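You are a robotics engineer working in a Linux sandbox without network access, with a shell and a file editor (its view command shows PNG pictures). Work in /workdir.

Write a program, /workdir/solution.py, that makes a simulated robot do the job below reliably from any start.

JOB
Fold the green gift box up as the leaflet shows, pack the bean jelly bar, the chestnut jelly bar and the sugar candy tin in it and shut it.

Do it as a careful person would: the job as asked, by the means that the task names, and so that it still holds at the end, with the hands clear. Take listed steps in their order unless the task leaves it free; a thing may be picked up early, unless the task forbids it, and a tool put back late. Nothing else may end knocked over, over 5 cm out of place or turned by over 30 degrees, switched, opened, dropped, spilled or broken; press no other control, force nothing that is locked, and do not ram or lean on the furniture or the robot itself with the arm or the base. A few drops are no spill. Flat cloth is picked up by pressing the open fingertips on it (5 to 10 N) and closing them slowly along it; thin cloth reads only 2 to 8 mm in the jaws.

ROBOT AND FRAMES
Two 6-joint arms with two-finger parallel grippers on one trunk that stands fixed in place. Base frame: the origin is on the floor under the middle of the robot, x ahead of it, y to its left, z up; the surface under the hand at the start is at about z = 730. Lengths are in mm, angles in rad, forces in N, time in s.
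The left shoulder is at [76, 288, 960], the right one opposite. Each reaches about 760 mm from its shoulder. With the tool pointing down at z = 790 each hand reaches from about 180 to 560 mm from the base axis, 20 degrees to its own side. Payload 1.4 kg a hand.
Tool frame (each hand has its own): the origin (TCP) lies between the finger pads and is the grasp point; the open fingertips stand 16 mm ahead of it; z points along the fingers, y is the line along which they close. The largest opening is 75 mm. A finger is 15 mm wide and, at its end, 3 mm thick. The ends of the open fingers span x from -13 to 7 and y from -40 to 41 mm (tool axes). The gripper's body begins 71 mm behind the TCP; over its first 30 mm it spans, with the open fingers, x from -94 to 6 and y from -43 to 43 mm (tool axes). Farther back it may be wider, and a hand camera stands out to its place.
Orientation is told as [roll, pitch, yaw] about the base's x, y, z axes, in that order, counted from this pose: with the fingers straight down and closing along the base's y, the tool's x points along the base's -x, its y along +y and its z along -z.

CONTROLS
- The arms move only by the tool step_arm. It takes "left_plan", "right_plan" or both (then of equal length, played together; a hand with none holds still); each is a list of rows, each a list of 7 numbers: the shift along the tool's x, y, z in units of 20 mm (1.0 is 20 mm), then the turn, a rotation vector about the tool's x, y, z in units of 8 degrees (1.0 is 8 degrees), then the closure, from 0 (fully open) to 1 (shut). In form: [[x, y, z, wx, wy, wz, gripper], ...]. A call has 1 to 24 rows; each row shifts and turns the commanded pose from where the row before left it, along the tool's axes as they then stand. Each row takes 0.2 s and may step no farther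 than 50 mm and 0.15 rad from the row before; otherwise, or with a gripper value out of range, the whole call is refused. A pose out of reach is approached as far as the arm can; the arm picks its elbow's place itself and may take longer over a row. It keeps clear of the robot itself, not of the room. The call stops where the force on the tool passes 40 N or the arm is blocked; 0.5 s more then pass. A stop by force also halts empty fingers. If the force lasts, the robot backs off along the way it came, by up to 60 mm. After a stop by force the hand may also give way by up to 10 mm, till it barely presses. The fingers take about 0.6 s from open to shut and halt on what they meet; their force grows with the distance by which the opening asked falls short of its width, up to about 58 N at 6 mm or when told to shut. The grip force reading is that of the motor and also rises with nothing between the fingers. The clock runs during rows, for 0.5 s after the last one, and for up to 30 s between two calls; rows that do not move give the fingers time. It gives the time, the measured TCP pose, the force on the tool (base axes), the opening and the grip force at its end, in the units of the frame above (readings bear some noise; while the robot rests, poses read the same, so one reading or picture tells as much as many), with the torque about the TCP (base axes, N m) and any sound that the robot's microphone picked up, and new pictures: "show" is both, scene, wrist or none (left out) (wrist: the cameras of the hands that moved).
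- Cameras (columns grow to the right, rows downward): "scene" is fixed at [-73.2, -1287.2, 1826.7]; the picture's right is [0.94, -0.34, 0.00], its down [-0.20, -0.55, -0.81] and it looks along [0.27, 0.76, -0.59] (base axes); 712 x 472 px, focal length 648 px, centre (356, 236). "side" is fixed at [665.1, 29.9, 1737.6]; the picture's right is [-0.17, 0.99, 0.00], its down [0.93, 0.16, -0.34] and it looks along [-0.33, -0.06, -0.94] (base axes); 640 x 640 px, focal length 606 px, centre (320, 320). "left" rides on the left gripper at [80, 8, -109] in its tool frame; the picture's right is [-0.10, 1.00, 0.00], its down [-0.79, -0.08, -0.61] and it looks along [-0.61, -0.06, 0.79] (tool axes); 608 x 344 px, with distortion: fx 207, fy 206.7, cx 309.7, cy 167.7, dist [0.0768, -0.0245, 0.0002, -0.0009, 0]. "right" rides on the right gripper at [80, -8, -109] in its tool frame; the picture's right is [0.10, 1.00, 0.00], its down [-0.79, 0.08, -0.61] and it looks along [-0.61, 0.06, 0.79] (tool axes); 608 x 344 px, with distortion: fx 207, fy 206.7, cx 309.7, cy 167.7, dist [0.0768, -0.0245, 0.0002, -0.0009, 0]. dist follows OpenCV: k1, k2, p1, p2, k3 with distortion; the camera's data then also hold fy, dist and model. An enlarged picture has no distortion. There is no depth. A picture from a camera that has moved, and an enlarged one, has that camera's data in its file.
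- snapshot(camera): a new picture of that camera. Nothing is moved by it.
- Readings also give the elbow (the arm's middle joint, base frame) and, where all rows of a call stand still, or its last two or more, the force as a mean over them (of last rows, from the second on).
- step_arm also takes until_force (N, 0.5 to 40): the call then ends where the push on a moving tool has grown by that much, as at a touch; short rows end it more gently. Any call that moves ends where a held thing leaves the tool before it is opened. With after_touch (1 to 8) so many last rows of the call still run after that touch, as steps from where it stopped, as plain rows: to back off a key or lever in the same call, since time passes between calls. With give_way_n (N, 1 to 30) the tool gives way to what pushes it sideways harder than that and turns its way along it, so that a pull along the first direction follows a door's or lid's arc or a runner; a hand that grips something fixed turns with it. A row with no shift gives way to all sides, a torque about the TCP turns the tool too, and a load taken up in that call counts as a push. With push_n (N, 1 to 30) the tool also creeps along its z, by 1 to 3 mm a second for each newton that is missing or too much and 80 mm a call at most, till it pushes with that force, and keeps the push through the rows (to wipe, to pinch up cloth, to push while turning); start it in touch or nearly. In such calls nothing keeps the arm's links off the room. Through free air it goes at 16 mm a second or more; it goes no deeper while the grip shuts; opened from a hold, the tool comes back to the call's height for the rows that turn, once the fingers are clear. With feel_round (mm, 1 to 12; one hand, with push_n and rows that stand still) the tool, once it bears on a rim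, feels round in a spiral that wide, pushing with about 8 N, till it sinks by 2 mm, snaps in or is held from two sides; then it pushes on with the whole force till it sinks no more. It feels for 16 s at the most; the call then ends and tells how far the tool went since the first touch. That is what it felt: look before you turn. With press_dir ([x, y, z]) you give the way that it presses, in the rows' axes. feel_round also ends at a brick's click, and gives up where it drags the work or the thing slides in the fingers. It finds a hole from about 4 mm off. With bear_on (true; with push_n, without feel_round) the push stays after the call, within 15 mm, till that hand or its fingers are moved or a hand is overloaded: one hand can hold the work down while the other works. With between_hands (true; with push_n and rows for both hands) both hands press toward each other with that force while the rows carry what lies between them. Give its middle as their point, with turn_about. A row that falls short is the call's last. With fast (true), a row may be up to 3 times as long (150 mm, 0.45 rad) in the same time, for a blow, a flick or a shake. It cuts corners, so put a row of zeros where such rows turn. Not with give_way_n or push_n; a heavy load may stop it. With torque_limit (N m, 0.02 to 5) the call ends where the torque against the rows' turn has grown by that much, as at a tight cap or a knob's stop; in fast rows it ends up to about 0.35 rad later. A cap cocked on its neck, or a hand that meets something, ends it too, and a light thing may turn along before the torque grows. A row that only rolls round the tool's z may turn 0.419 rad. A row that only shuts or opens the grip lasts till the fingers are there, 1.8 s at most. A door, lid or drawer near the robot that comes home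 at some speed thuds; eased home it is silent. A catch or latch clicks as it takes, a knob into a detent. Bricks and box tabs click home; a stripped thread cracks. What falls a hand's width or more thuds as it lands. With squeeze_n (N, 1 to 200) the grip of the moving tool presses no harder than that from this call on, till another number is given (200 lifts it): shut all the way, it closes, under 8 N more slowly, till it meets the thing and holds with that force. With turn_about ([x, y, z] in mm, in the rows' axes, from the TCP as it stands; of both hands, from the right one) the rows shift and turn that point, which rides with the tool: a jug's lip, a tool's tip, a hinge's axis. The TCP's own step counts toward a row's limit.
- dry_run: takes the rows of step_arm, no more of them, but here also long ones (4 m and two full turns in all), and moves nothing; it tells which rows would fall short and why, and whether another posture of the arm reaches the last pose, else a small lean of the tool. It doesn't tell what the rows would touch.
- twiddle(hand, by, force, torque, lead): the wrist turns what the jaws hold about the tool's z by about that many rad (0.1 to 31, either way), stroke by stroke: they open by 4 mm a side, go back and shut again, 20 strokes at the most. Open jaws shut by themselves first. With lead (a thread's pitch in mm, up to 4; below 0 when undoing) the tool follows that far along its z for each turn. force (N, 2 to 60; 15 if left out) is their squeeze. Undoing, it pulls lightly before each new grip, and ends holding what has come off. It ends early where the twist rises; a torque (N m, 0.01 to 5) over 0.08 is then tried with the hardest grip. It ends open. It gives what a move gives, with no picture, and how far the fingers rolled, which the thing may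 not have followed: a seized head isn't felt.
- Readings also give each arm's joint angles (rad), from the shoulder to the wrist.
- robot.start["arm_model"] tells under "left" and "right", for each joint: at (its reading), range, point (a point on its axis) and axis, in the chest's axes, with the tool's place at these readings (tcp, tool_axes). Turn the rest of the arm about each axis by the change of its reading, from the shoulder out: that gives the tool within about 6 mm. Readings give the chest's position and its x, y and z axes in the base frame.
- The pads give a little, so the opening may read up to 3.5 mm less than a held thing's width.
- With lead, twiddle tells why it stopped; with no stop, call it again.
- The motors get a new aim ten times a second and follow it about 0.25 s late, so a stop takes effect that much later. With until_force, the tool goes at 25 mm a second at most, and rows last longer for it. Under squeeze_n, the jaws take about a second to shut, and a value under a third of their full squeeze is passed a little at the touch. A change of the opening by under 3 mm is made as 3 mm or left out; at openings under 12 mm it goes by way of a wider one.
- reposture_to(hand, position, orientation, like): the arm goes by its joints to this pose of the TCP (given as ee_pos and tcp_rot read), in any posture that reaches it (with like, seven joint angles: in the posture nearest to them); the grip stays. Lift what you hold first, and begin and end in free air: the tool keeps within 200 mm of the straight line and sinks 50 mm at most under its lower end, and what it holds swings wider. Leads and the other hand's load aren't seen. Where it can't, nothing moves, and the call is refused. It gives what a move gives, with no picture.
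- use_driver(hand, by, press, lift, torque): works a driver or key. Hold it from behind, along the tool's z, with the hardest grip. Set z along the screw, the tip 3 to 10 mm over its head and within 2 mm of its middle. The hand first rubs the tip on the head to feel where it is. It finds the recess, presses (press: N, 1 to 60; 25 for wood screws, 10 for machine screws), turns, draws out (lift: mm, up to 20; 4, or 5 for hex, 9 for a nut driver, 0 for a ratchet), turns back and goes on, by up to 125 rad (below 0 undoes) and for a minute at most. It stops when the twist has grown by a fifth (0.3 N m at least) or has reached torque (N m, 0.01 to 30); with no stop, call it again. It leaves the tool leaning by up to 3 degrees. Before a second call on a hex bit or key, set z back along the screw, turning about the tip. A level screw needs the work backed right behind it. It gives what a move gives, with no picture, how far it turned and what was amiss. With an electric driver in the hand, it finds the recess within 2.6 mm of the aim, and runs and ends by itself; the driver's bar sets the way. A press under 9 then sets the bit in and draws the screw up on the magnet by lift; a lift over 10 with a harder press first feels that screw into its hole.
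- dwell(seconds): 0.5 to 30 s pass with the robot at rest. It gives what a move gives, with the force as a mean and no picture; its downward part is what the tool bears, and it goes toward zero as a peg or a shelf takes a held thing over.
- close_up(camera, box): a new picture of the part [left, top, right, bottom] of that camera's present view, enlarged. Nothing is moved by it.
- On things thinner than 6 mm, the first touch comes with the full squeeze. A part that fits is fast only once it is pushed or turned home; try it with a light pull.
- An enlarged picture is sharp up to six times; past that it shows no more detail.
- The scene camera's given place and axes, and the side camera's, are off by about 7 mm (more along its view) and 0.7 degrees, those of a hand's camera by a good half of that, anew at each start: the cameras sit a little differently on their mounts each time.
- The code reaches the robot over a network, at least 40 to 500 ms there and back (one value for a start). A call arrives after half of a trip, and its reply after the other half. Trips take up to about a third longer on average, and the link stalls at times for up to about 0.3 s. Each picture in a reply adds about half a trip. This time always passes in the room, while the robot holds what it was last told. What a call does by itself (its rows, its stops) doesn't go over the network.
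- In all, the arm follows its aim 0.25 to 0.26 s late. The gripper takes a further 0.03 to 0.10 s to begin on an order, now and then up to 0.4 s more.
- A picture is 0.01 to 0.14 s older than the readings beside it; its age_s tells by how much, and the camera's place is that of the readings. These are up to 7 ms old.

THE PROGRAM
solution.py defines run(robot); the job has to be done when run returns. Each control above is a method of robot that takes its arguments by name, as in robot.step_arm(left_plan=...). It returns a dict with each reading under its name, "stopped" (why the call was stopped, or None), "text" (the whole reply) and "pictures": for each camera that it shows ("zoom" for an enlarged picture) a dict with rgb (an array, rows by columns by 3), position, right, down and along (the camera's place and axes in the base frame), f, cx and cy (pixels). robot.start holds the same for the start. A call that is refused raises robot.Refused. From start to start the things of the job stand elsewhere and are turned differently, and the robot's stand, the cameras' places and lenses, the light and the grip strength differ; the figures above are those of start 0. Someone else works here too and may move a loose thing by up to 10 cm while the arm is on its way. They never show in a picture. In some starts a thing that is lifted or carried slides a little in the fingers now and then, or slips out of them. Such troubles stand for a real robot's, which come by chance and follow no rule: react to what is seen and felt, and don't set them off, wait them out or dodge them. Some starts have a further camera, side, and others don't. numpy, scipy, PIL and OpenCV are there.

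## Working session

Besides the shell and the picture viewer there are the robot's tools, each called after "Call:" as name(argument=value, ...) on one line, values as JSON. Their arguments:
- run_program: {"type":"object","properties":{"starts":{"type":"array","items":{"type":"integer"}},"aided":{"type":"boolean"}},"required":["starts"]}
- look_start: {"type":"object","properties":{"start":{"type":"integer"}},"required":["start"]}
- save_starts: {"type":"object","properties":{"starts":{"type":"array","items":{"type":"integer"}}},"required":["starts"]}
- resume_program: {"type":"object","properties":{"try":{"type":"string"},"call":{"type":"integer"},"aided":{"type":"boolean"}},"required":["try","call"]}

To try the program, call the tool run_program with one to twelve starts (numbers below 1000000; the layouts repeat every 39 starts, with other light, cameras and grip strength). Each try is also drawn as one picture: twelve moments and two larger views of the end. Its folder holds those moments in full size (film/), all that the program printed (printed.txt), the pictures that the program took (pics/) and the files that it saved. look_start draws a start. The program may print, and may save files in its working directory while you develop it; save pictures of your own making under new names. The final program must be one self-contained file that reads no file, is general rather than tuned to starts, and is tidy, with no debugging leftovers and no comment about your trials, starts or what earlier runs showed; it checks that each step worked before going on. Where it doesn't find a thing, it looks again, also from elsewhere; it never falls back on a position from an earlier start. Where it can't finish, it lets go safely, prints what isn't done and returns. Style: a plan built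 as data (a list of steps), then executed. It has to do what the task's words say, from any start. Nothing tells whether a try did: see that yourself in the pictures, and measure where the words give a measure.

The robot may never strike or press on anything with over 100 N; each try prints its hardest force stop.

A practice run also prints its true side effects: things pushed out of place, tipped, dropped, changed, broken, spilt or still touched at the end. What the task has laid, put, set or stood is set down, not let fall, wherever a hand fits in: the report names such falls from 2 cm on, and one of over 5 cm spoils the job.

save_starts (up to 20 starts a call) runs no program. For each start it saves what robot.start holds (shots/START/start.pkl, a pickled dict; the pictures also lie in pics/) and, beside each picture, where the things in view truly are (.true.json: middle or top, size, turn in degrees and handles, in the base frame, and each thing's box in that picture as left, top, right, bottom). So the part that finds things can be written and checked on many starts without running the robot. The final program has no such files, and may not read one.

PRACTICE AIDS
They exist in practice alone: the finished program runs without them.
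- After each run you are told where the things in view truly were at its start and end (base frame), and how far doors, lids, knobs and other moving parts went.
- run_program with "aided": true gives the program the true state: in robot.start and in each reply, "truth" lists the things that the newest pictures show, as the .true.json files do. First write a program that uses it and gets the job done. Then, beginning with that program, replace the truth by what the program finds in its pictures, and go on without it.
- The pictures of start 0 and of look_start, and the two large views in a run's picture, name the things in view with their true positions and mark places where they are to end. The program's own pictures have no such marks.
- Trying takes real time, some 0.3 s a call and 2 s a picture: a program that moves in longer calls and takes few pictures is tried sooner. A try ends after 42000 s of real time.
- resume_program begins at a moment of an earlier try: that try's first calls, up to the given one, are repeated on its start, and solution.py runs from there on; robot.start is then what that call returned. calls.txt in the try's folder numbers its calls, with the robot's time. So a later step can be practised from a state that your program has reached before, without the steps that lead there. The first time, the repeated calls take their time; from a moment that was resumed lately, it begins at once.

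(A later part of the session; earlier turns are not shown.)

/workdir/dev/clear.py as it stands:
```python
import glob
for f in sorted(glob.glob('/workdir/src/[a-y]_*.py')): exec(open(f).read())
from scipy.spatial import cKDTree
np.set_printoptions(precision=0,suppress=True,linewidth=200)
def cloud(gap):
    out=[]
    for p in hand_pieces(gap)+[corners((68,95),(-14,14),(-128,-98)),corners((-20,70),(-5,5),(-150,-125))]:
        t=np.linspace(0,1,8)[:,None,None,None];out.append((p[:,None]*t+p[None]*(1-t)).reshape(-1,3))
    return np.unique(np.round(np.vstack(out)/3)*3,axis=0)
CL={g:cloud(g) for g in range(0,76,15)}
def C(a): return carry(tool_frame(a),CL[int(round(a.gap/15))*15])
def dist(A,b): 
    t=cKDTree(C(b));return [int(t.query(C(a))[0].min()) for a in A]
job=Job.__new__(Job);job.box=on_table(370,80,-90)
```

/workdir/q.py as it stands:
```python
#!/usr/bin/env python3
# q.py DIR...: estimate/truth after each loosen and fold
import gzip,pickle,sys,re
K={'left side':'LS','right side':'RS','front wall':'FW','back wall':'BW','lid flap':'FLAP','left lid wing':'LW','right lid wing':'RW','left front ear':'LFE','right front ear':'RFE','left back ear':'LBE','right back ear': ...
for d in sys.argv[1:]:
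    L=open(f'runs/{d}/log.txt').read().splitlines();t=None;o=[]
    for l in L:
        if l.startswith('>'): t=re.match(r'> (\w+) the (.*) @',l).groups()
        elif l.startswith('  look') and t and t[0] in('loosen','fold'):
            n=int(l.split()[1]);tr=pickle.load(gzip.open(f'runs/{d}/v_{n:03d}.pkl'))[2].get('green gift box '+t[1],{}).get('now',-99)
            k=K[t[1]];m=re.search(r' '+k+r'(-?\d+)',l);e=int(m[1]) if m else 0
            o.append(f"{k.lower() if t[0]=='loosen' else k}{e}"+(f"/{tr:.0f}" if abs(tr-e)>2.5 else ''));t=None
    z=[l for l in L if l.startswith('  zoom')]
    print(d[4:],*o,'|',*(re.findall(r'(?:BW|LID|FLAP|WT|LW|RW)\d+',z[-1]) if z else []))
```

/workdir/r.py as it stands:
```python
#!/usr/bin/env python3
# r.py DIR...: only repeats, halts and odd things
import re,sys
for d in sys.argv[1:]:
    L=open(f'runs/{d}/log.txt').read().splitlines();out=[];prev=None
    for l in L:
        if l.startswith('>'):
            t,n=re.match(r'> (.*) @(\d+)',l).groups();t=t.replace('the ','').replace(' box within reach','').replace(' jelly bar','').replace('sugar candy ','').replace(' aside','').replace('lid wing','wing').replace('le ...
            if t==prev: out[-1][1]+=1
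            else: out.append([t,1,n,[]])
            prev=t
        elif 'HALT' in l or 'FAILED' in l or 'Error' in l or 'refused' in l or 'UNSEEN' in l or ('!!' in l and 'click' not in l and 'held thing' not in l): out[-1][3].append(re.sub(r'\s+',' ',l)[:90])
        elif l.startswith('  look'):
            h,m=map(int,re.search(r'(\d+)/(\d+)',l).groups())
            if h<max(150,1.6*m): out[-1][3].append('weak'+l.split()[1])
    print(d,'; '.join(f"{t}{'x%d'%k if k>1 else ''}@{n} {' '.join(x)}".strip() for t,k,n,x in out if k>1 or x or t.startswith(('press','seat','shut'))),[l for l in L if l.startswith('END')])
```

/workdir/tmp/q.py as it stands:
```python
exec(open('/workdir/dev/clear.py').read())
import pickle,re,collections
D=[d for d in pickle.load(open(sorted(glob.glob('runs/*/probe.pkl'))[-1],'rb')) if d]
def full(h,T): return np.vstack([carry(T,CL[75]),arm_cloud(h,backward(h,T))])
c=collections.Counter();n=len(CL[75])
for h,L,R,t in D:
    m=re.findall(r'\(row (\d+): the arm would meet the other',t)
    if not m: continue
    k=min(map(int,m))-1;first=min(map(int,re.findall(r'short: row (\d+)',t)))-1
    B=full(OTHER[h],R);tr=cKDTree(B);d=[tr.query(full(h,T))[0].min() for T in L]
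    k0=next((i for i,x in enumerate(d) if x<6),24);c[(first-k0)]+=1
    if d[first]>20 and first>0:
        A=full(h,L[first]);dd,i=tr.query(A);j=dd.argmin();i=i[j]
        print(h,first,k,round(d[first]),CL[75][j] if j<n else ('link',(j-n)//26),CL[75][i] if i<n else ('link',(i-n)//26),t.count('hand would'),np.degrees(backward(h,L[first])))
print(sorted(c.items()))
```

```bash
cd /workdir; ./q.py 076_start{12,13,14,15,17,19}; ./r.py 076_start{12,13,14,15,17,19}
```

```text
start12 ls10/13 LS20/23 LS84 rs14 RS84 LFE89 RFE85 LBE92 RBE91 fw10 LS85 lw12 rw14 LW17/22 LW98 RW100 bw6/10 FLAP65 BW35/39 | WT87 RW98 BW87 LID93 FLAP86
start13 ls11 LS85 rs16 RS85 LFE88 RFE86 LBE92 RBE91 fw10 LS85 lw13 LW98 RW101 bw6/10 FLAP67 BW36/39 | WT84 BW87 RW100 LID93 FLAP86
start14 ls11 LS18/22 LS84 rs13 RS86 LFE88 RFE87 LBE92 RBE91 fw10 LS85 lw13 rw9 LW97 RW18 RW96 bw7/10 FLAP71 BW33/39 | WT91 BW87 RW96 LID93 FLAP86
start15 ls11 LS86 rs1/11 rs11 RS86 LFE89 RFE84 LBE86 RBE91 fw11 LS86 lw15 rw14 LW99 RW52/101 RW52/101 RW99 bw4/10 FLAP64 BW36/40 | BW87 WT94 LID93 FLAP86 RW100
start17 ls10/13 LS15/18 LS83 rs15 RS85 LFE89 RFE85 LBE93 RBE92 fw10 LS84 lw7 LW17/20 LW99 RW94 bw7/10 FLAP62 BW37/40 | WT94 BW87 LID95 FLAP85 RW92
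start19 ls10/13 LS19 LS84 rs14 RS85 LFE88 RFE87 LBE92 RBE92 fw10 LS85 lw13 LW97 RW53 RW102 bw5/10 FLAP69 BW39 | WT92 RW101 BW87 LID93 FLAP86
076_start12 set tinx2@45; layx2@66; fold Lsidex2@92; roll Fwall in@228  !! 234 stopped in row 20 (left hand): the force on the tool passed its limit at 40 N (the; fold Lwingx2@285; shut box@421; press lid home@449 ['END @459 t1194']
076_start13 set tinx2@26; layx2@47; shut box@362; press lid home@392 ['END @402 t1039']
076_start14 set tinx3@36  HALT 45 the sugar candy tin is not where it was; layx2@67; fold Lsidex2@93; loosen Rside@126  !! 128 right hand out of reach, approached as far as the arm can: row 9 (row 9: the arm w; layx2@257; loosen Rwing@286  !! 288 right hand out of reach, approached as far as the arm can: row 9 (row 9: the arm w; fold Rwingx2@315; shut box@434; press lid home@464 ['END @474 t1305']
076_start15 set tinx2@36; layx4@57; loosen Rside@124  !! 129 the right forearm leant on something, up to 40 N  !! 129 hardest press of base, trunk or arm so far: 39 N  !! 129 stopped in row 18 (right hand): the arm was blocked (forearm on the other arm); th  HALT 129 stopped in row 18 (right hand): the arm was blocked (forearm on the other arm);   !! 130 right hand out of reach, approached as far as the arm can: row 3 (row 3: the arm w  !! 130 hardest press of base, trunk or arm so far: 39 N  !! 130 stopped in row 4 (left hand): the arm was blocked (hand on the other arm); the com  HALT 130 stopped in row 4 (left hand): the arm was blocked (hand on the other arm); the c  !! 131 hardest press of base, trunk or arm so far: 39 N  !! 132 hardest press of base, trunk or arm so far: 39 N  !! 133 hardest press of base, trunk or arm so far: 39 N  !! 134 hardest press of base, trunk or arm so far: 39 N  !! 135 hardest press of base,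 trunk or arm so far: 39 N; lay@137  !! 138 hardest press of base, trunk or arm so far: 39 N  !! 139 hardest press of base, trunk or arm so far: 39 N  !! 140 hardest press of base, trunk or arm so far: 39 N  !! 141 hardest press of base, trunk or arm so far: 39 N  !! 142 hardest press of base, trunk or arm so far: 39 N  !! 143 hardest press of base, trunk or arm so far: 39 N; loosen Rside@145  !! 146 hardest press of base, trunk or arm so far: 39 N  !! 147 hardest press of base, trunk or arm so far: 39 N  !! 148 hardest press of base, trunk or arm so far: 39 N  !! 149 hardest press of base, trunk or arm so far: 39 N  !! 150 the right forearm leant on something, up to 30 N  !! 150 hardest press of base, trunk or arm so far: 39 N  !! 150 stopped in row 19 (right hand): the arm was blocked (forearm on the other arm); th  HALT 150 stopped in row 19 (right hand): the arm was blocked (forearm on the other arm);   !! 151 hardest press of base, trunk or arm so far: 39 N  !! 152 hardest press of base, trunk or arm so far: 39 N  !! 153 hardest press of base, trunk or arm so far: 39 N  !! 154 hardest press of base, trunk or arm so far: 39 N  !! 155 hardest press of base, trunk or arm so far: 39 N; lay@157  !! 158 hardest press of base, trunk or arm so far: 39 N  !! 159 hardest press of base, trunk or arm so far: 39 N  !! 160 hardest press of base, trunk or arm so far: 39 N  !! 161 hardest press of base, trunk or arm so far: 39 N  !! 162 hardest press of base, trunk or arm so far: 39 N  !! 163 hardest press of base, trunk or arm so far: 39 N; fold Rside@165  !! 166 hardest press of base, trunk or arm so far: 39 N  !! 167 hardest press of base, trunk or arm so far: 39 N  !! 168 hardest press of base, trunk or arm so far: 39 N  !! 169 hardest press of base, trunk or arm so far: 39 N  !!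 170 hardest press of base, trunk or arm so far: 39 N  !! 171 hardest press of base, trunk or arm so far: 39 N  !! 172 hardest press of base, trunk or arm so far: 39 N  !! 173 hardest press of base, trunk or arm so far: 39 N  !! 174 hardest press of base, trunk or arm so far: 39 N  !! 175 hardest press of base, trunk or arm so far: 39 N  !! 176 hardest press of base, trunk or arm so far: 39 N  !! 177 hardest press of base, trunk or arm so far: 39 N  !! 178 hardest press of base, trunk or arm so far: 39 N  !! 179 hardest press of base, trunk or arm so far: 39 N  !! 180 hardest press of base, trunk or arm so far: 39 N  !! 181 hardest press of base, trunk or arm so far: 39 N  !! 182 hardest press of base, trunk or arm so far: 39 N  !! 183 hardest press of base, trunk or arm so far: 39 N  !! 184 hardest press of base, trunk or arm so far: 39 N  !! 185 hardest press of base, trunk or arm so far: 39 N  !! 186 hardest press of base, trunk or arm so far: 39 N  !! 187 hardest press of base, trunk or arm so far: 39 N  !! 188 hardest press of base, trunk or arm so far: 39 N; fold LFear@190  !! 191 hardest press of base, trunk or arm so far: 39 N  !! 192 hardest press of base, trunk or arm so far: 39 N  !! 193 hardest press of base, trunk or arm so far: 39 N  !! 194 hardest press of base, trunk or arm so far: 39 N  !! 195 hardest press of base, trunk or arm so far: 39 N  !! 196 hardest press of base, trunk or arm so far: 39 N  !! 197 hardest press of base, trunk or arm so far: 39 N  !! 198 hardest press of base, trunk or arm so far: 39 N; lay@200  !! 201 hardest press of base, trunk or arm so far: 39 N  !! 202 hardest press of base, trunk or arm so far: 39 N  !! 203 hardest press of base, trunk or arm so far: 39 N  !! 204 hardest press of base, trunk or arm so far: 39 N  !! 205 hardest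 press of base, trunk or arm so far: 39 N  !! 206 hardest press of base, trunk or arm so far: 39 N  !! 207 hardest press of base, trunk or arm so far: 39 N  !! 208 hardest press of base, trunk or arm so far: 39 N; fold RFear@210  !! 211 hardest press of base, trunk or arm so far: 39 N  !! 212 hardest press of base, trunk or arm so far: 39 N  !! 213 hardest press of base, trunk or arm so far: 39 N  !! 214 hardest press of base, trunk or arm so far: 39 N  !! 215 hardest press of base, trunk or arm so far: 39 N  !! 216 hardest press of base, trunk or arm so far: 39 N  !! 217 hardest press of base, trunk or arm so far: 39 N  !! 218 hardest press of base, trunk or arm so far: 39 N; fold LBear@220  !! 221 hardest press of base, trunk or arm so far: 39 N  !! 222 hardest press of base, trunk or arm so far: 39 N  !! 223 hardest press of base, trunk or arm so far: 39 N  !! 224 hardest press of base, trunk or arm so far: 39 N  !! 225 hardest press of base, trunk or arm so far: 39 N  !! 226 hardest press of base, trunk or arm so far: 39 N  !! 227 hardest press of base, trunk or arm so far: 39 N  !! 228 hardest press of base, trunk or arm so far: 39 N; fold RBear@230  !! 231 hardest press of base, trunk or arm so far: 39 N  !! 232 hardest press of base, trunk or arm so far: 39 N  !! 233 hardest press of base, trunk or arm so far: 39 N  !! 234 hardest press of base, trunk or arm so far: 39 N  !! 235 hardest press of base, trunk or arm so far: 39 N  !! 236 hardest press of base, trunk or arm so far: 39 N  !! 237 hardest press of base, trunk or arm so far: 39 N  !! 238 hardest press of base, trunk or arm so far: 39 N; loosen Fwall@240  !! 241 hardest press of base, trunk or arm so far: 39 N  !! 242 hardest press of base, trunk or arm so far: 39 N  !! 243 hardest press of base, trunk or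 arm so far: 39 N  !! 244 hardest press of base, trunk or arm so far: 39 N  !! 245 hardest press of base, trunk or arm so far: 39 N  !! 246 hardest press of base, trunk or arm so far: 39 N  !! 247 hardest press of base, trunk or arm so far: 39 N  !! 248 hardest press of base, trunk or arm so far: 39 N  !! 249 hardest press of base, trunk or arm so far: 39 N  !! 250 hardest press of base, trunk or arm so far: 39 N  !! 251 hardest press of base, trunk or arm so far: 39 N; fold Lside@253  !! 254 hardest press of base, trunk or arm so far: 39 N  !! 255 hardest press of base, trunk or arm so far: 39 N  !! 256 hardest press of base, trunk or arm so far: 39 N  !! 257 hardest press of base, trunk or arm so far: 39 N  !! 258 hardest press of base, trunk or arm so far: 39 N  !! 259 hardest press of base, trunk or arm so far: 39 N  !! 260 hardest press of base, trunk or arm so far: 39 N; roll Fwall in@262  !! 263 hardest press of base, trunk or arm so far: 39 N  !! 264 hardest press of base, trunk or arm so far: 39 N  !! 265 hardest press of base, trunk or arm so far: 39 N  !! 266 hardest press of base, trunk or arm so far: 39 N  !! 267 hardest press of base, trunk or arm so far: 39 N  !! 268 hardest press of base, trunk or arm so far: 39 N  !! 269 hardest press of base, trunk or arm so far: 39 N  !! 270 hardest press of base, trunk or arm so far: 39 N  !! 271 hardest press of base, trunk or arm so far: 39 N  !! 272 hardest press of base, trunk or arm so far: 39 N  !! 273 hardest press of base, trunk or arm so far: 39 N  !! 274 hardest press of base, trunk or arm so far: 39 N  !! 275 hardest press of base, trunk or arm so far: 39 N  !! 276 hardest press of base, trunk or arm so far: 39 N  !! 277 hardest press of base, trunk or arm so far: 39 N  !! 278 hardest press of base, trunk or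 arm so far: 39 N  !! 279 hardest press of base, trunk or arm so far: 39 N  !! 280 hardest press of base, trunk or arm so far: 39 N  !! 281 hardest press of base, trunk or arm so far: 39 N  !! 282 hardest press of base, trunk or arm so far: 39 N  !! 283 hardest press of base, trunk or arm so far: 39 N  !! 284 hardest press of base, trunk or arm so far: 39 N; lay@286  !! 287 hardest press of base, trunk or arm so far: 39 N  !! 288 hardest press of base, trunk or arm so far: 39 N  !! 289 hardest press of base, trunk or arm so far: 39 N  !! 290 hardest press of base, trunk or arm so far: 39 N  !! 291 hardest press of base, trunk or arm so far: 39 N  !! 292 hardest press of base, trunk or arm so far: 39 N  !! 293 hardest press of base, trunk or arm so far: 39 N  !! 294 hardest press of base, trunk or arm so far: 39 N; loosen Lwing@296  !! 297 hardest press of base, trunk or arm so far: 39 N  !! 298 hardest press of base, trunk or arm so far: 39 N  !! 299 hardest press of base, trunk or arm so far: 39 N  !! 300 hardest press of base, trunk or arm so far: 39 N  !! 301 hardest press of base, trunk or arm so far: 39 N  !! 302 hardest press of base, trunk or arm so far: 39 N  !! 303 hardest press of base, trunk or arm so far: 39 N; loosen Rwing@305  !! 306 hardest press of base, trunk or arm so far: 39 N  !! 307 hardest press of base, trunk or arm so far: 39 N  !! 308 hardest press of base, trunk or arm so far: 39 N  !! 309 hardest press of base, trunk or arm so far: 39 N  !! 310 hardest press of base, trunk or arm so far: 39 N  !! 311 hardest press of base, trunk or arm so far: 39 N  !! 312 hardest press of base, trunk or arm so far: 39 N  !! 313 hardest press of base, trunk or arm so far: 39 N  !! 314 hardest press of base, trunk or arm so far: 39 N  !! 315 hardest press of base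, trunk or arm so far: 39 N  !! 316 hardest press of base, trunk or arm so far: 39 N; fold Lwing@318  !! 319 hardest press of base, trunk or arm so far: 39 N  !! 320 hardest press of base, trunk or arm so far: 39 N  !! 321 hardest press of base, trunk or arm so far: 39 N  !! 322 hardest press of base, trunk or arm so far: 39 N  !! 323 hardest press of base, trunk or arm so far: 39 N  !! 324 hardest press of base, trunk or arm so far: 39 N  !! 325 hardest press of base, trunk or arm so far: 39 N  !! 326 hardest press of base, trunk or arm so far: 39 N  !! 327 hardest press of base, trunk or arm so far: 39 N  !! 328 hardest press of base, trunk or arm so far: 39 N  !! 329 hardest press of base, trunk or arm so far: 39 N  !! 330 hardest press of base, trunk or arm so far: 39 N  !! 331 hardest press of base, trunk or arm so far: 39 N; fold Rwingx3@333  !! 334 hardest press of base, trunk or arm so far: 39 N  !! 335 hardest press of base, trunk or arm so far: 39 N  !! 336 hardest press of base, trunk or arm so far: 39 N  !! 337 hardest press of base, trunk or arm so far: 39 N  !! 338 hardest press of base, trunk or arm so far: 39 N  !! 339 hardest press of base, trunk or arm so far: 39 N  !! 340 hardest press of base, trunk or arm so far: 39 N  !! 341 hardest press of base, trunk or arm so far: 39 N  !! 342 hardest press of base, trunk or arm so far: 39 N  !! 343 hardest press of base, trunk or arm so far: 39 N  !! 344 hardest press of base, trunk or arm so far: 39 N  !! 345 hardest press of base, trunk or arm so far: 39 N  !! 346 hardest press of base, trunk or arm so far: 39 N  !! 349 hardest press of base, trunk or arm so far: 39 N  !! 350 hardest press of base, trunk or arm so far: 39 N  !! 351 hardest press of base, trunk or arm so far: 39 N  !! 352 hardest press of base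, trunk or arm so far: 39 N  !! 353 hardest press of base, trunk or arm so far: 39 N  !! 354 hardest press of base, trunk or arm so far: 39 N  !! 355 hardest press of base, trunk or arm so far: 39 N  !! 356 hardest press of base, trunk or arm so far: 39 N  !! 357 hardest press of base, trunk or arm so far: 39 N  !! 360 hardest press of base, trunk or arm so far: 39 N  !! 361 hardest press of base, trunk or arm so far: 39 N  !! 362 hardest press of base, trunk or arm so far: 39 N  !! 363 hardest press of base, trunk or arm so far: 39 N  !! 364 hardest press of base, trunk or arm so far: 39 N  !! 365 hardest press of base, trunk or arm so far: 39 N  !! 366 hardest press of base, trunk or arm so far: 39 N  !! 367 hardest press of base, trunk or arm so far: 39 N  !! 368 hardest press of base, trunk or arm so far: 39 N; loosen Bwall@370  !! 371 hardest press of base, trunk or arm so far: 39 N  !! 372 hardest press of base, trunk or arm so far: 39 N  !! 373 hardest press of base, trunk or arm so far: 39 N  !! 374 hardest press of base, trunk or arm so far: 39 N  !! 375 hardest press of base, trunk or arm so far: 39 N  !! 376 hardest press of base, trunk or arm so far: 39 N  !! 377 hardest press of base, trunk or arm so far: 39 N  !! 378 hardest press of base, trunk or arm so far: 39 N  !! 379 hardest press of base, trunk or arm so far: 39 N  !! 380 hardest press of base, trunk or arm so far: 39 N  !! 381 hardest press of base, trunk or arm so far: 39 N; fold lid flap@383  !! 384 hardest press of base, trunk or arm so far: 39 N  !! 385 hardest press of base, trunk or arm so far: 39 N  !! 386 hardest press of base, trunk or arm so far: 39 N  !! 387 hardest press of base, trunk or arm so far: 39 N  !! 388 hardest press of base, trunk or arm so far: 39 N  !! 389 hardest press of base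, trunk or arm so far: 39 N  !! 390 hardest press of base, trunk or arm so far: 39 N  !! 391 hardest press of base, trunk or arm so far: 39 N  !! 392 hardest press of base, trunk or arm so far: 39 N  !! 393 hardest press of base, trunk or arm so far: 39 N  !! 394 hardest press of base, trunk or arm so far: 39 N  !! 395 hardest press of base, trunk or arm so far: 39 N; fold Bwall@397  !! 398 hardest press of base, trunk or arm so far: 39 N  !! 399 hardest press of base, trunk or arm so far: 39 N  !! 400 hardest press of base, trunk or arm so far: 39 N  !! 401 hardest press of base, trunk or arm so far: 39 N  !! 402 hardest press of base, trunk or arm so far: 39 N  !! 403 hardest press of base, trunk or arm so far: 39 N  !! 404 hardest press of base, trunk or arm so far: 39 N  !! 405 hardest press of base, trunk or arm so far: 39 N  !! 406 hardest press of base, trunk or arm so far: 39 N  !! 407 hardest press of base, trunk or arm so far: 39 N  !! 408 hardest press of base, trunk or arm so far: 39 N; pack bean@410  !! 411 hardest press of base, trunk or arm so far: 39 N  !! 412 hardest press of base, trunk or arm so far: 39 N  !! 414 hardest press of base, trunk or arm so far: 39 N  !! 415 hardest press of base, trunk or arm so far: 39 N  !! 416 hardest press of base, trunk or arm so far: 39 N  !! 417 hardest press of base, trunk or arm so far: 39 N  !! 420 hardest press of base, trunk or arm so far: 39 N  !! 421 hardest press of base, trunk or arm so far: 39 N  !! 422 hardest press of base, trunk or arm so far: 39 N  !! 423 hardest press of base, trunk or arm so far: 39 N  !! 425 hardest press of base, trunk or arm so far: 39 N; pack chestnutx2@427  !! 428 hardest press of base, trunk or arm so far: 39 N  !! 429 hardest press of base, trunk or arm so far: 39 N  !! 431 hardest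 press of base, trunk or arm so far: 39 N  !! 432 hardest press of base, trunk or arm so far: 39 N  HALT 432 the chestnut jelly bar is not in the jaws  !! 433 hardest press of base, trunk or arm so far: 39 N  !! 434 hardest press of base, trunk or arm so far: 39 N  !! 435 hardest press of base, trunk or arm so far: 39 N  !! 438 hardest press of base, trunk or arm so far: 39 N  !! 439 hardest press of base, trunk or arm so far: 39 N  !! 441 hardest press of base, trunk or arm so far: 39 N  !! 442 hardest press of base, trunk or arm so far: 39 N  !! 443 hardest press of base, trunk or arm so far: 39 N  !! 444 hardest press of base, trunk or arm so far: 39 N  !! 447 hardest press of base, trunk or arm so far: 39 N  !! 448 hardest press of base, trunk or arm so far: 39 N  !! 449 hardest press of base, trunk or arm so far: 39 N  !! 450 hardest press of base, trunk or arm so far: 39 N  !! 452 hardest press of base, trunk or arm so far: 39 N; pack tin@454  !! 455 hardest press of base, trunk or arm so far: 39 N  !! 456 hardest press of base, trunk or arm so far: 39 N  !! 458 hardest press of base, trunk or arm so far: 39 N  !! 459 hardest press of base, trunk or arm so far: 39 N  !! 460 hardest press of base, trunk or arm so far: 39 N  !! 463 hardest press of base, trunk or arm so far: 39 N  !! 464 hardest press of base, trunk or arm so far: 39 N  !! 465 hardest press of base, trunk or arm so far: 39 N  !! 466 hardest press of base, trunk or arm so far: 39 N  !! 468 hardest press of base, trunk or arm so far: 39 N; shut box@470  !! 471 hardest press of base, trunk or arm so far: 39 N  !! 472 hardest press of base, trunk or arm so far: 39 N  !! 475 hardest press of base, trunk or arm so far: 39 N  !! 476 hardest press of base, trunk or arm so far: 39 N  !! 478 hardest press of base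, trunk or arm so far: 39 N  !! 480 hardest press of base, trunk or arm so far: 39 N  !! 482 hardest press of base, trunk or arm so far: 39 N  !! 484 hardest press of base, trunk or arm so far: 39 N  !! 486 hardest press of base, trunk or arm so far: 39 N  !! 488 hardest press of base, trunk or arm so far: 39 N  !! 490 hardest press of base, trunk or arm so far: 39 N  !! 491 hardest press of base, trunk or arm so far: 39 N  !! 493 hardest press of base, trunk or arm so far: 39 N  !! 494 hardest press of base, trunk or arm so far: 39 N  !! 496 hardest press of base, trunk or arm so far: 39 N; press lid home@498  !! 499 hardest press of base, trunk or arm so far: 39 N  !! 500 hardest press of base, trunk or arm so far: 39 N  !! 501 hardest press of base, trunk or arm so far: 39 N  !! 503 hardest press of base, trunk or arm so far: 39 N  !! 504 hardest press of base, trunk or arm so far: 39 N  !! 506 hardest press of base, trunk or arm so far: 39 N  !! 510 hardest press of base, trunk or arm so far: 39 N ['END @508 t1349']
076_start17 set tinx2@36; layx4@61; fold Lsidex2@103  !! 107 stopped in row 9 (left hand): the arm was blocked (hand on something outside); the  HALT 107 stopped in row 9 (left hand): the arm was blocked (hand on something outside); t; fold Lwingx2@280; pack beanx2@361  HALT 367 stopped in row 10 (left hand): the held thing left the tool; the commanded pose; shut boxx2@423; press lid homex2@475; shut box@495 ['END @524 t1453']
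076_start19 set tinx2@37; layx2@58; fold Lsidex2@84; fold Rwingx2@284; shut box@408; press lid home@438 ['END @448 t1210']
```

```bash
cd /workdir && ls && wc -l src/*.py && cat mk.sh && cat dev/harness.py && cat r.py s.py m.sh q.py
```

```text
__pycache__
dev
l.sh
m.sh
mk.sh
mont.py
pics
q.py
r.py
runs
s.py
shots
solution.py
src
start0
tmp
topview.py
v.sh
w.sh
  109 src/a_geom.py
  146 src/b_arm.py
  113 src/c_blank.py
  321 src/d_vision.py
  127 src/e_scene.py
  216 src/f_rig.py
  207 src/g_bench.py
  168 src/h_pack.py
  339 src/i_fold.py
  122 src/j_plan.py
 1868 total
#!/bin/bash
# mk.sh dev/xN.py [ck.pkl]
{ cat src/[a-y]_*.py dev/harness.py; python3 - "$2" <<'PY'
import sys,base64,zlib,pickle
f=sys.argv[1]
print('CK=',repr(base64.b64encode(zlib.compress(open(f,'rb').read())) if f else None))
if f: print('resume at',f.split('/')[1],pickle.load(open(f,'rb'))[0],file=sys.stderr)
PY
cat $1; } > solution.py; python3 -m py_compile solution.py


# ---- dev harness
import os, pickle, base64, time, traceback
np.set_printoptions(precision=1,suppress=True,linewidth=200)
_log=open('log.txt','w')
def log(*a): print(*a,file=_log,flush=True)
SHORT={'left side':'LS','right side':'RS','left front ear':'LFE','right front ear':'RFE','left back ear':'LBE','right back ear':'RBE','front wall':'FW','wall top':'WT','inner wall':'IW','back wall':'BW','lid':'LID','lid flap':'FLAP','left lid wing':'LW','right lid wing':'RW'}
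STD=('t:','stops so far','left_','right_','left joints','right joints','chest','truth','picture','Picture')
ZOOM=False;JOB=None;ZOOMS=()
class Spy:
    n=0;truth={};fresh={}
    def __init__(s,r): s._r=r;s.start=r.start;s.Refused=r.Refused
    def __getattr__(s,k):
        def f(**kw):
            try: r=getattr(s._r,k)(**kw)
            except s.Refused as e: log('   !! refused',k,str(e)[:200]);raise
            if k!='dry_run': Spy.n+=1
            if k=='dry_run':
                if 'other arm' in r['text']: log('   dry',re.findall(r'short: row ([\d, ]+)',r['text']))
            elif k not in('snapshot','close_up'):
                for l in r['text'].split('\n'):
                    if not l.startswith(STD): log('   !!',Spy.n,l[:200])
            for t in r.get('truth') or []: Spy.truth[t['name']]=t;Spy.fresh[t['name']]=Spy.n
            return r
        return f
def show(views,fit):
    ims=[]
    fr=panel_frames(fit.box,fit.folds)
    for v,c in zip(views,fit.cameras):
        im=cv2.resize(np.clip(v.rgb*1.25,0,255).astype(np.uint8),None,fx=2,fy=2,interpolation=cv2.INTER_CUBIC);e=match_edges(v,c,fr,3)
        for q,o in zip(v.project(e.point),e.found&(abs(e.offset)<1.2)): cv2.circle(im,tuple(np.round(q*2+.5).astype(int)),1,(255,255,0) if o else (255,0,0),-1)
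        cv2.putText(im,str(Spy.n),(210,30),0,1,(255,0,255),2);ims.append(im[:560,200:1016])
    cv2.imwrite(f'look_{Spy.n:03d}.jpg',np.hstack(ims)[...,::-1])
    tr=lambda n:Spy.truth['green gift box '+n]['now'] if Spy.fresh.get('green gift box '+n,-9)>=Spy.n-len(views) else None
    b=Spy.truth.get('green gift box')
    log(f'  look {Spy.n} {fit.hits.sum()}/{fit.misses.sum()}',fit.box[:2,3].round(),round(yaw_of(fit.box)),b and f"d{(fit.box[:2,3]-b['centre'][:2]).round()}{wrap(yaw_of(fit.box)-b['yaw']-90):.0f} t{b['tilt']}",' '.join(f"{SHORT[n]}{a:.0f}"+(f"({tr(n):.0f})" if tr(n) is not None and abs(tr(n)-a)>2.5 else '') for n,a in fit.folds.items() if abs(a)>2.5 or abs(tr(n) or 0)>2.5))
def pack_views(views): return [{**v.__dict__,'rgb':np.clip(v.rgb+.5,0,255).astype(np.uint8),'excess':0,'green':0,'tints':0,'clear':v.clear>.99} for v in views]
_track=track_blank
def track_blank(views,box,folds,guesses,firm):
    fit=_track(views,box,folds,guesses,firm);show(views,fit)
    import gzip;pickle.dump((box,pack_views(views),{n:t for n,t in Spy.truth.items()},folds,guesses),gzip.open(f'v_{Spy.n:03d}.pkl','wb',1))
    return fit
def where(job,h):
    r=job.rig;a=r.aims[h];I=inverse(job.box)
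    return f"{h[0]} at {carry(I,carry(r.tool(h),a.point)).round()} aim {carry(I,a.place).round()} f{(I[:3,:3]@a.force).round()} F{(I[:3,:3]@r.reply[h+'_contact_force']).round()} g{r.gap(h):.0f}"
_move=Workplace.move
def move(self,speed,options=None,**paths):
    _move(self,speed,options,**paths)
    if speed<160:
        log('      .',Spy.n,' | '.join(where(self,h) for h in paths))
        if ZOOM: zoom(self)
Workplace.move=move
_notice=Workplace.notice
def notice(self,views,nearby=None):
    old=dict(self.sweets);_notice(self,views,nearby)
    if len(views)==1 and not os.path.exists(f'look_{Spy.n:03d}.jpg'): cv2.imwrite(f'look_{Spy.n:03d}.jpg',np.clip(views[0].rgb[...,::-1],0,255).astype(np.uint8))
    for name,p in self.sweets.items():
        t=Spy.truth.get(name)
        if p is not old.get(name): log('  sweet',Spy.n,name[:5],p[:2,3].round(),round(yaw_of(p)),'bench',carry(inverse(self.bench),p[:3,3])[:2].round(),t and ((p[:2,3]-t['centre'][:2]).round(),round(wrap(yaw_of(p)-t['yaw'],180)),t['tilt'],t['centre'][2]))
        elif name==nearby: log('  sweet',Spy.n,name[:5],'UNSEEN')
Workplace.notice=notice
_init=Halted.__init__
def _halt(s,*a): _init(s,*a);log('   HALT',Spy.n,*a)
Halted.__init__=_halt
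_take=take
def take(job,step):
    global ZOOM
    log(f"> {step.title} @{Spy.n} t{job.rig.reply['t']:.0f}");ck(job);ZOOM=step.title.startswith(ZOOMS)
    _take(job,step)
    if step.title=='find the box' and job.box is not None:
        log('  table',job.front,job.right,'leaflet',job.leaflet is not None and (job.leaflet[:2,3],round(yaw_of(job.leaflet))),'box',job.box[:2,3].round(),round(yaw_of(job.box)),'stations',[p[:2,3] for p in job.stations],[p[:2,3].round() for p in job.sweets.values()])
def ck(job):
    rig=dict(job.rig.__dict__)
    rig['arms']={h:dict(a.__dict__) for h,a in rig['arms'].items()};rig['aims']={h:tuple(a) for h,a in rig['aims'].items()};rig['reply']={k:v for k,v in rig['reply'].items() if k not in('pictures','truth')};rig.pop('robot')
    pickle.dump((Spy.n,rig,{k:v for k,v in job.__dict__.items() if k!='rig'}),open(f'ck_{Spy.n:03d}.pkl','wb'))
def begin(robot):
    if not CK: job=Job(Spy(robot));job.stage=0;return job
    import zlib
    Spy.n,rig,d=pickle.loads(zlib.decompress(base64.b64decode(CK)))
    sp=Spy(robot);sp.start=dict(rig['reply'],pictures={h:dict(position=[0,0,0],right=[1,0,0],down=[0,1,0],along=[0,0,1]) for h in HANDS})
    job=Job(sp);job.__dict__.update(d)
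    for h,a in rig.pop('arms').items(): job.rig.arms[h].__dict__.update(a)
    rig['aims']={h:Aim(*a) for h,a in rig['aims'].items()};job.rig.__dict__.update(rig)
    if type(robot).__name__=='Mock': robot.attach(job)
    return job
def stages(job,last=99):
    try:
        for job.stage in range(job.stage,min(last+1,len(PLAN))):
            f=complete(job,PLAN[job.stage])
            if f: log('FAILED',f.title);print('FAILED',f.title);break
    except Exception: log(traceback.format_exc());print('CRASH')
    ck(job);log(f"END @{Spy.n} t{job.rig.reply['t']:.0f}")
    if job.box is not None: zoom(job)
_cams={}
def zoom(job,cam='scene',at=(0,0,30),half=170):
    if cam not in _cams: _cams[cam]=View(job.rig.robot.snapshot(camera=cam)['pictures'][cam])
    v=_cams[cam];P=carry(job.box,at);uv=v.pixels(P);k=half*v.focal[0]/carry(inverse(v.camera),P)[2];H,W=v.clear.shape
    r=job.rig.robot.close_up(camera=cam,box=[int(max(0,uv[0]-k)),int(max(0,uv[1]-k*.7)),int(min(W,uv[0]+k)),int(min(H,uv[1]+k*.7))])
    im=r['pictures']['zoom']['rgb'][...,::-1].copy();cv2.putText(im,str(Spy.n),(10,30),0,1,(255,0,255),2);cv2.imwrite(f'look_{Spy.n:03d}.jpg',im)
    b=Spy.truth.get('green gift box')
    log('  zoom',Spy.n,b and (b['centre'],b['yaw']+90,b['tilt']),' '.join(f"{SHORT[n[15:]]}{t['now']:.0f}" for n,t in Spy.truth.items() if abs(t.get('now',0))>1.5 and Spy.fresh[n]==Spy.n))
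ang=lambda n:Spy.truth['green gift box '+n]['now']
#!/usr/bin/env python3
# r.py DIR...: only repeats, halts and odd things
import re,sys
for d in sys.argv[1:]:
    L=open(f'runs/{d}/log.txt').read().splitlines();out=[];prev=None
    for l in L:
        if l.startswith('>'):
            t,n=re.match(r'> (.*) @(\d+)',l).groups();t=t.replace('the ','').replace(' box within reach','').replace(' jelly bar','').replace('sugar candy ','').replace(' aside','').replace('lid wing','wing').replace('left ','L').replace('right ','R').replace('front ','F').replace('back ','B')
            if t==prev: out[-1][1]+=1
            else: out.append([t,1,n,[]])
            prev=t
        elif 'HALT' in l or 'FAILED' in l or 'Error' in l or 'refused' in l or 'UNSEEN' in l or ('!!' in l and 'click' not in l and 'held thing' not in l): out[-1][3].append(re.sub(r'\s+',' ',l)[:90])
        elif l.startswith('  look'):
            h,m=map(int,re.search(r'(\d+)/(\d+)',l).groups())
            if h<max(150,1.6*m): out[-1][3].append('weak'+l.split()[1])
    print(d,'; '.join(f"{t}{'x%d'%k if k>1 else ''}@{n} {' '.join(x)}".strip() for t,k,n,x in out if k>1 or x or t.startswith(('press','seat','shut'))),[l for l in L if l.startswith('END')])
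#!/usr/bin/env python3
# s.py DIR [from call] [to call]: compact log; one line per step, only angles that changed or disagree anew
import sys,re
lo,hi=(list(map(int,sys.argv[2:]))+[0,9999][len(sys.argv)-2:])[:2]
prev={};out=[];n=0
for l in open(f'/workdir/runs/{sys.argv[1]}/log.txt'):
    l=l.rstrip()
    if l.startswith('      .'): continue
    l=re.sub(r'\.0?([], )])',r'\1',l.replace('array',''));l=re.sub(r' +',' ',l).replace('[ ','[').replace('([','[').replace('])',']').strip()
    if l.startswith('>'):
        n=int(re.search(r'@(\d+)',l)[1]);l='\n'+re.sub(r' t\d+$','',l[2:]).replace(' the','').replace(' box within reach','').replace('move sweets out of way','aside')
    elif l.startswith('look'):
        t=l.split();keep=[]
        for w in t[1:]:
            m=re.fullmatch(r'([A-Z]+)(-?\d+)(?:\((-?\d+)\))?',w)
            if m:
                v=(int(m[2]),int(m[3] or m[2]));p=prev.get(m[1],(0,0))
                if max(abs(v[0]-p[0]),abs(v[1]-p[1]))<4: continue
                prev[m[1]]=v
            keep.append(w)
        l=' |'+re.sub(r' d\[.*?\]-?[01] t0','',' '.join(keep))
    else: l=' '+re.sub(r'out of reach, approached as far as the arm can: |; the commanded pose is now the measured one','',l)[:150]
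    if lo<=n<=hi: out.append(l)
print(sys.argv[1],''.join(out))
#!/bin/bash
# m.sh DIR from to [l|r] : move lines
awk -v a=$2 -v b=$3 '($1=="."||$1=="!!"||$1=="zoom") && $2>=a && $2<=b' runs/$1/log.txt | { if [ -n "$4" ]; then o=$([ $4 = l ] && echo r || echo l); sed -E "s/(\| )?$o at [^|]*\|?//"; else cat; fi; } | sed -E 's/^ +\. //; s/\.([] ])/\1/g; s/-0([] ])/0\1/g; s/\[ +/[/g; s/ +/ /g' | grep -v '^[0-9]* *$' | cut -c1-170
#!/usr/bin/env python3
# q.py DIR...: estimate/truth after each loosen and fold
import gzip,pickle,sys,re
K={'left side':'LS','right side':'RS','front wall':'FW','back wall':'BW','lid flap':'FLAP','left lid wing':'LW','right lid wing':'RW','left front ear':'LFE','right front ear':'RFE','left back ear':'LBE','right back ear':'RBE'}
for d in sys.argv[1:]:
    L=open(f'runs/{d}/log.txt').read().splitlines();t=None;o=[]
    for l in L:
        if l.startswith('>'): t=re.match(r'> (\w+) the (.*) @',l).groups()
        elif l.startswith('  look') and t and t[0] in('loosen','fold'):
            n=int(l.split()[1]);tr=pickle.load(gzip.open(f'runs/{d}/v_{n:03d}.pkl'))[2].get('green gift box '+t[1],{}).get('now',-99)
            k=K[t[1]];m=re.search(r' '+k+r'(-?\d+)',l);e=int(m[1]) if m else 0
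            o.append(f"{k.lower() if t[0]=='loosen' else k}{e}"+(f"/{tr:.0f}" if abs(tr-e)>2.5 else ''));t=None
    z=[l for l in L if l.startswith('  zoom')]
    print(d[4:],*o,'|',*(re.findall(r'(?:BW|LID|FLAP|WT|LW|RW)\d+',z[-1]) if z else []))
```

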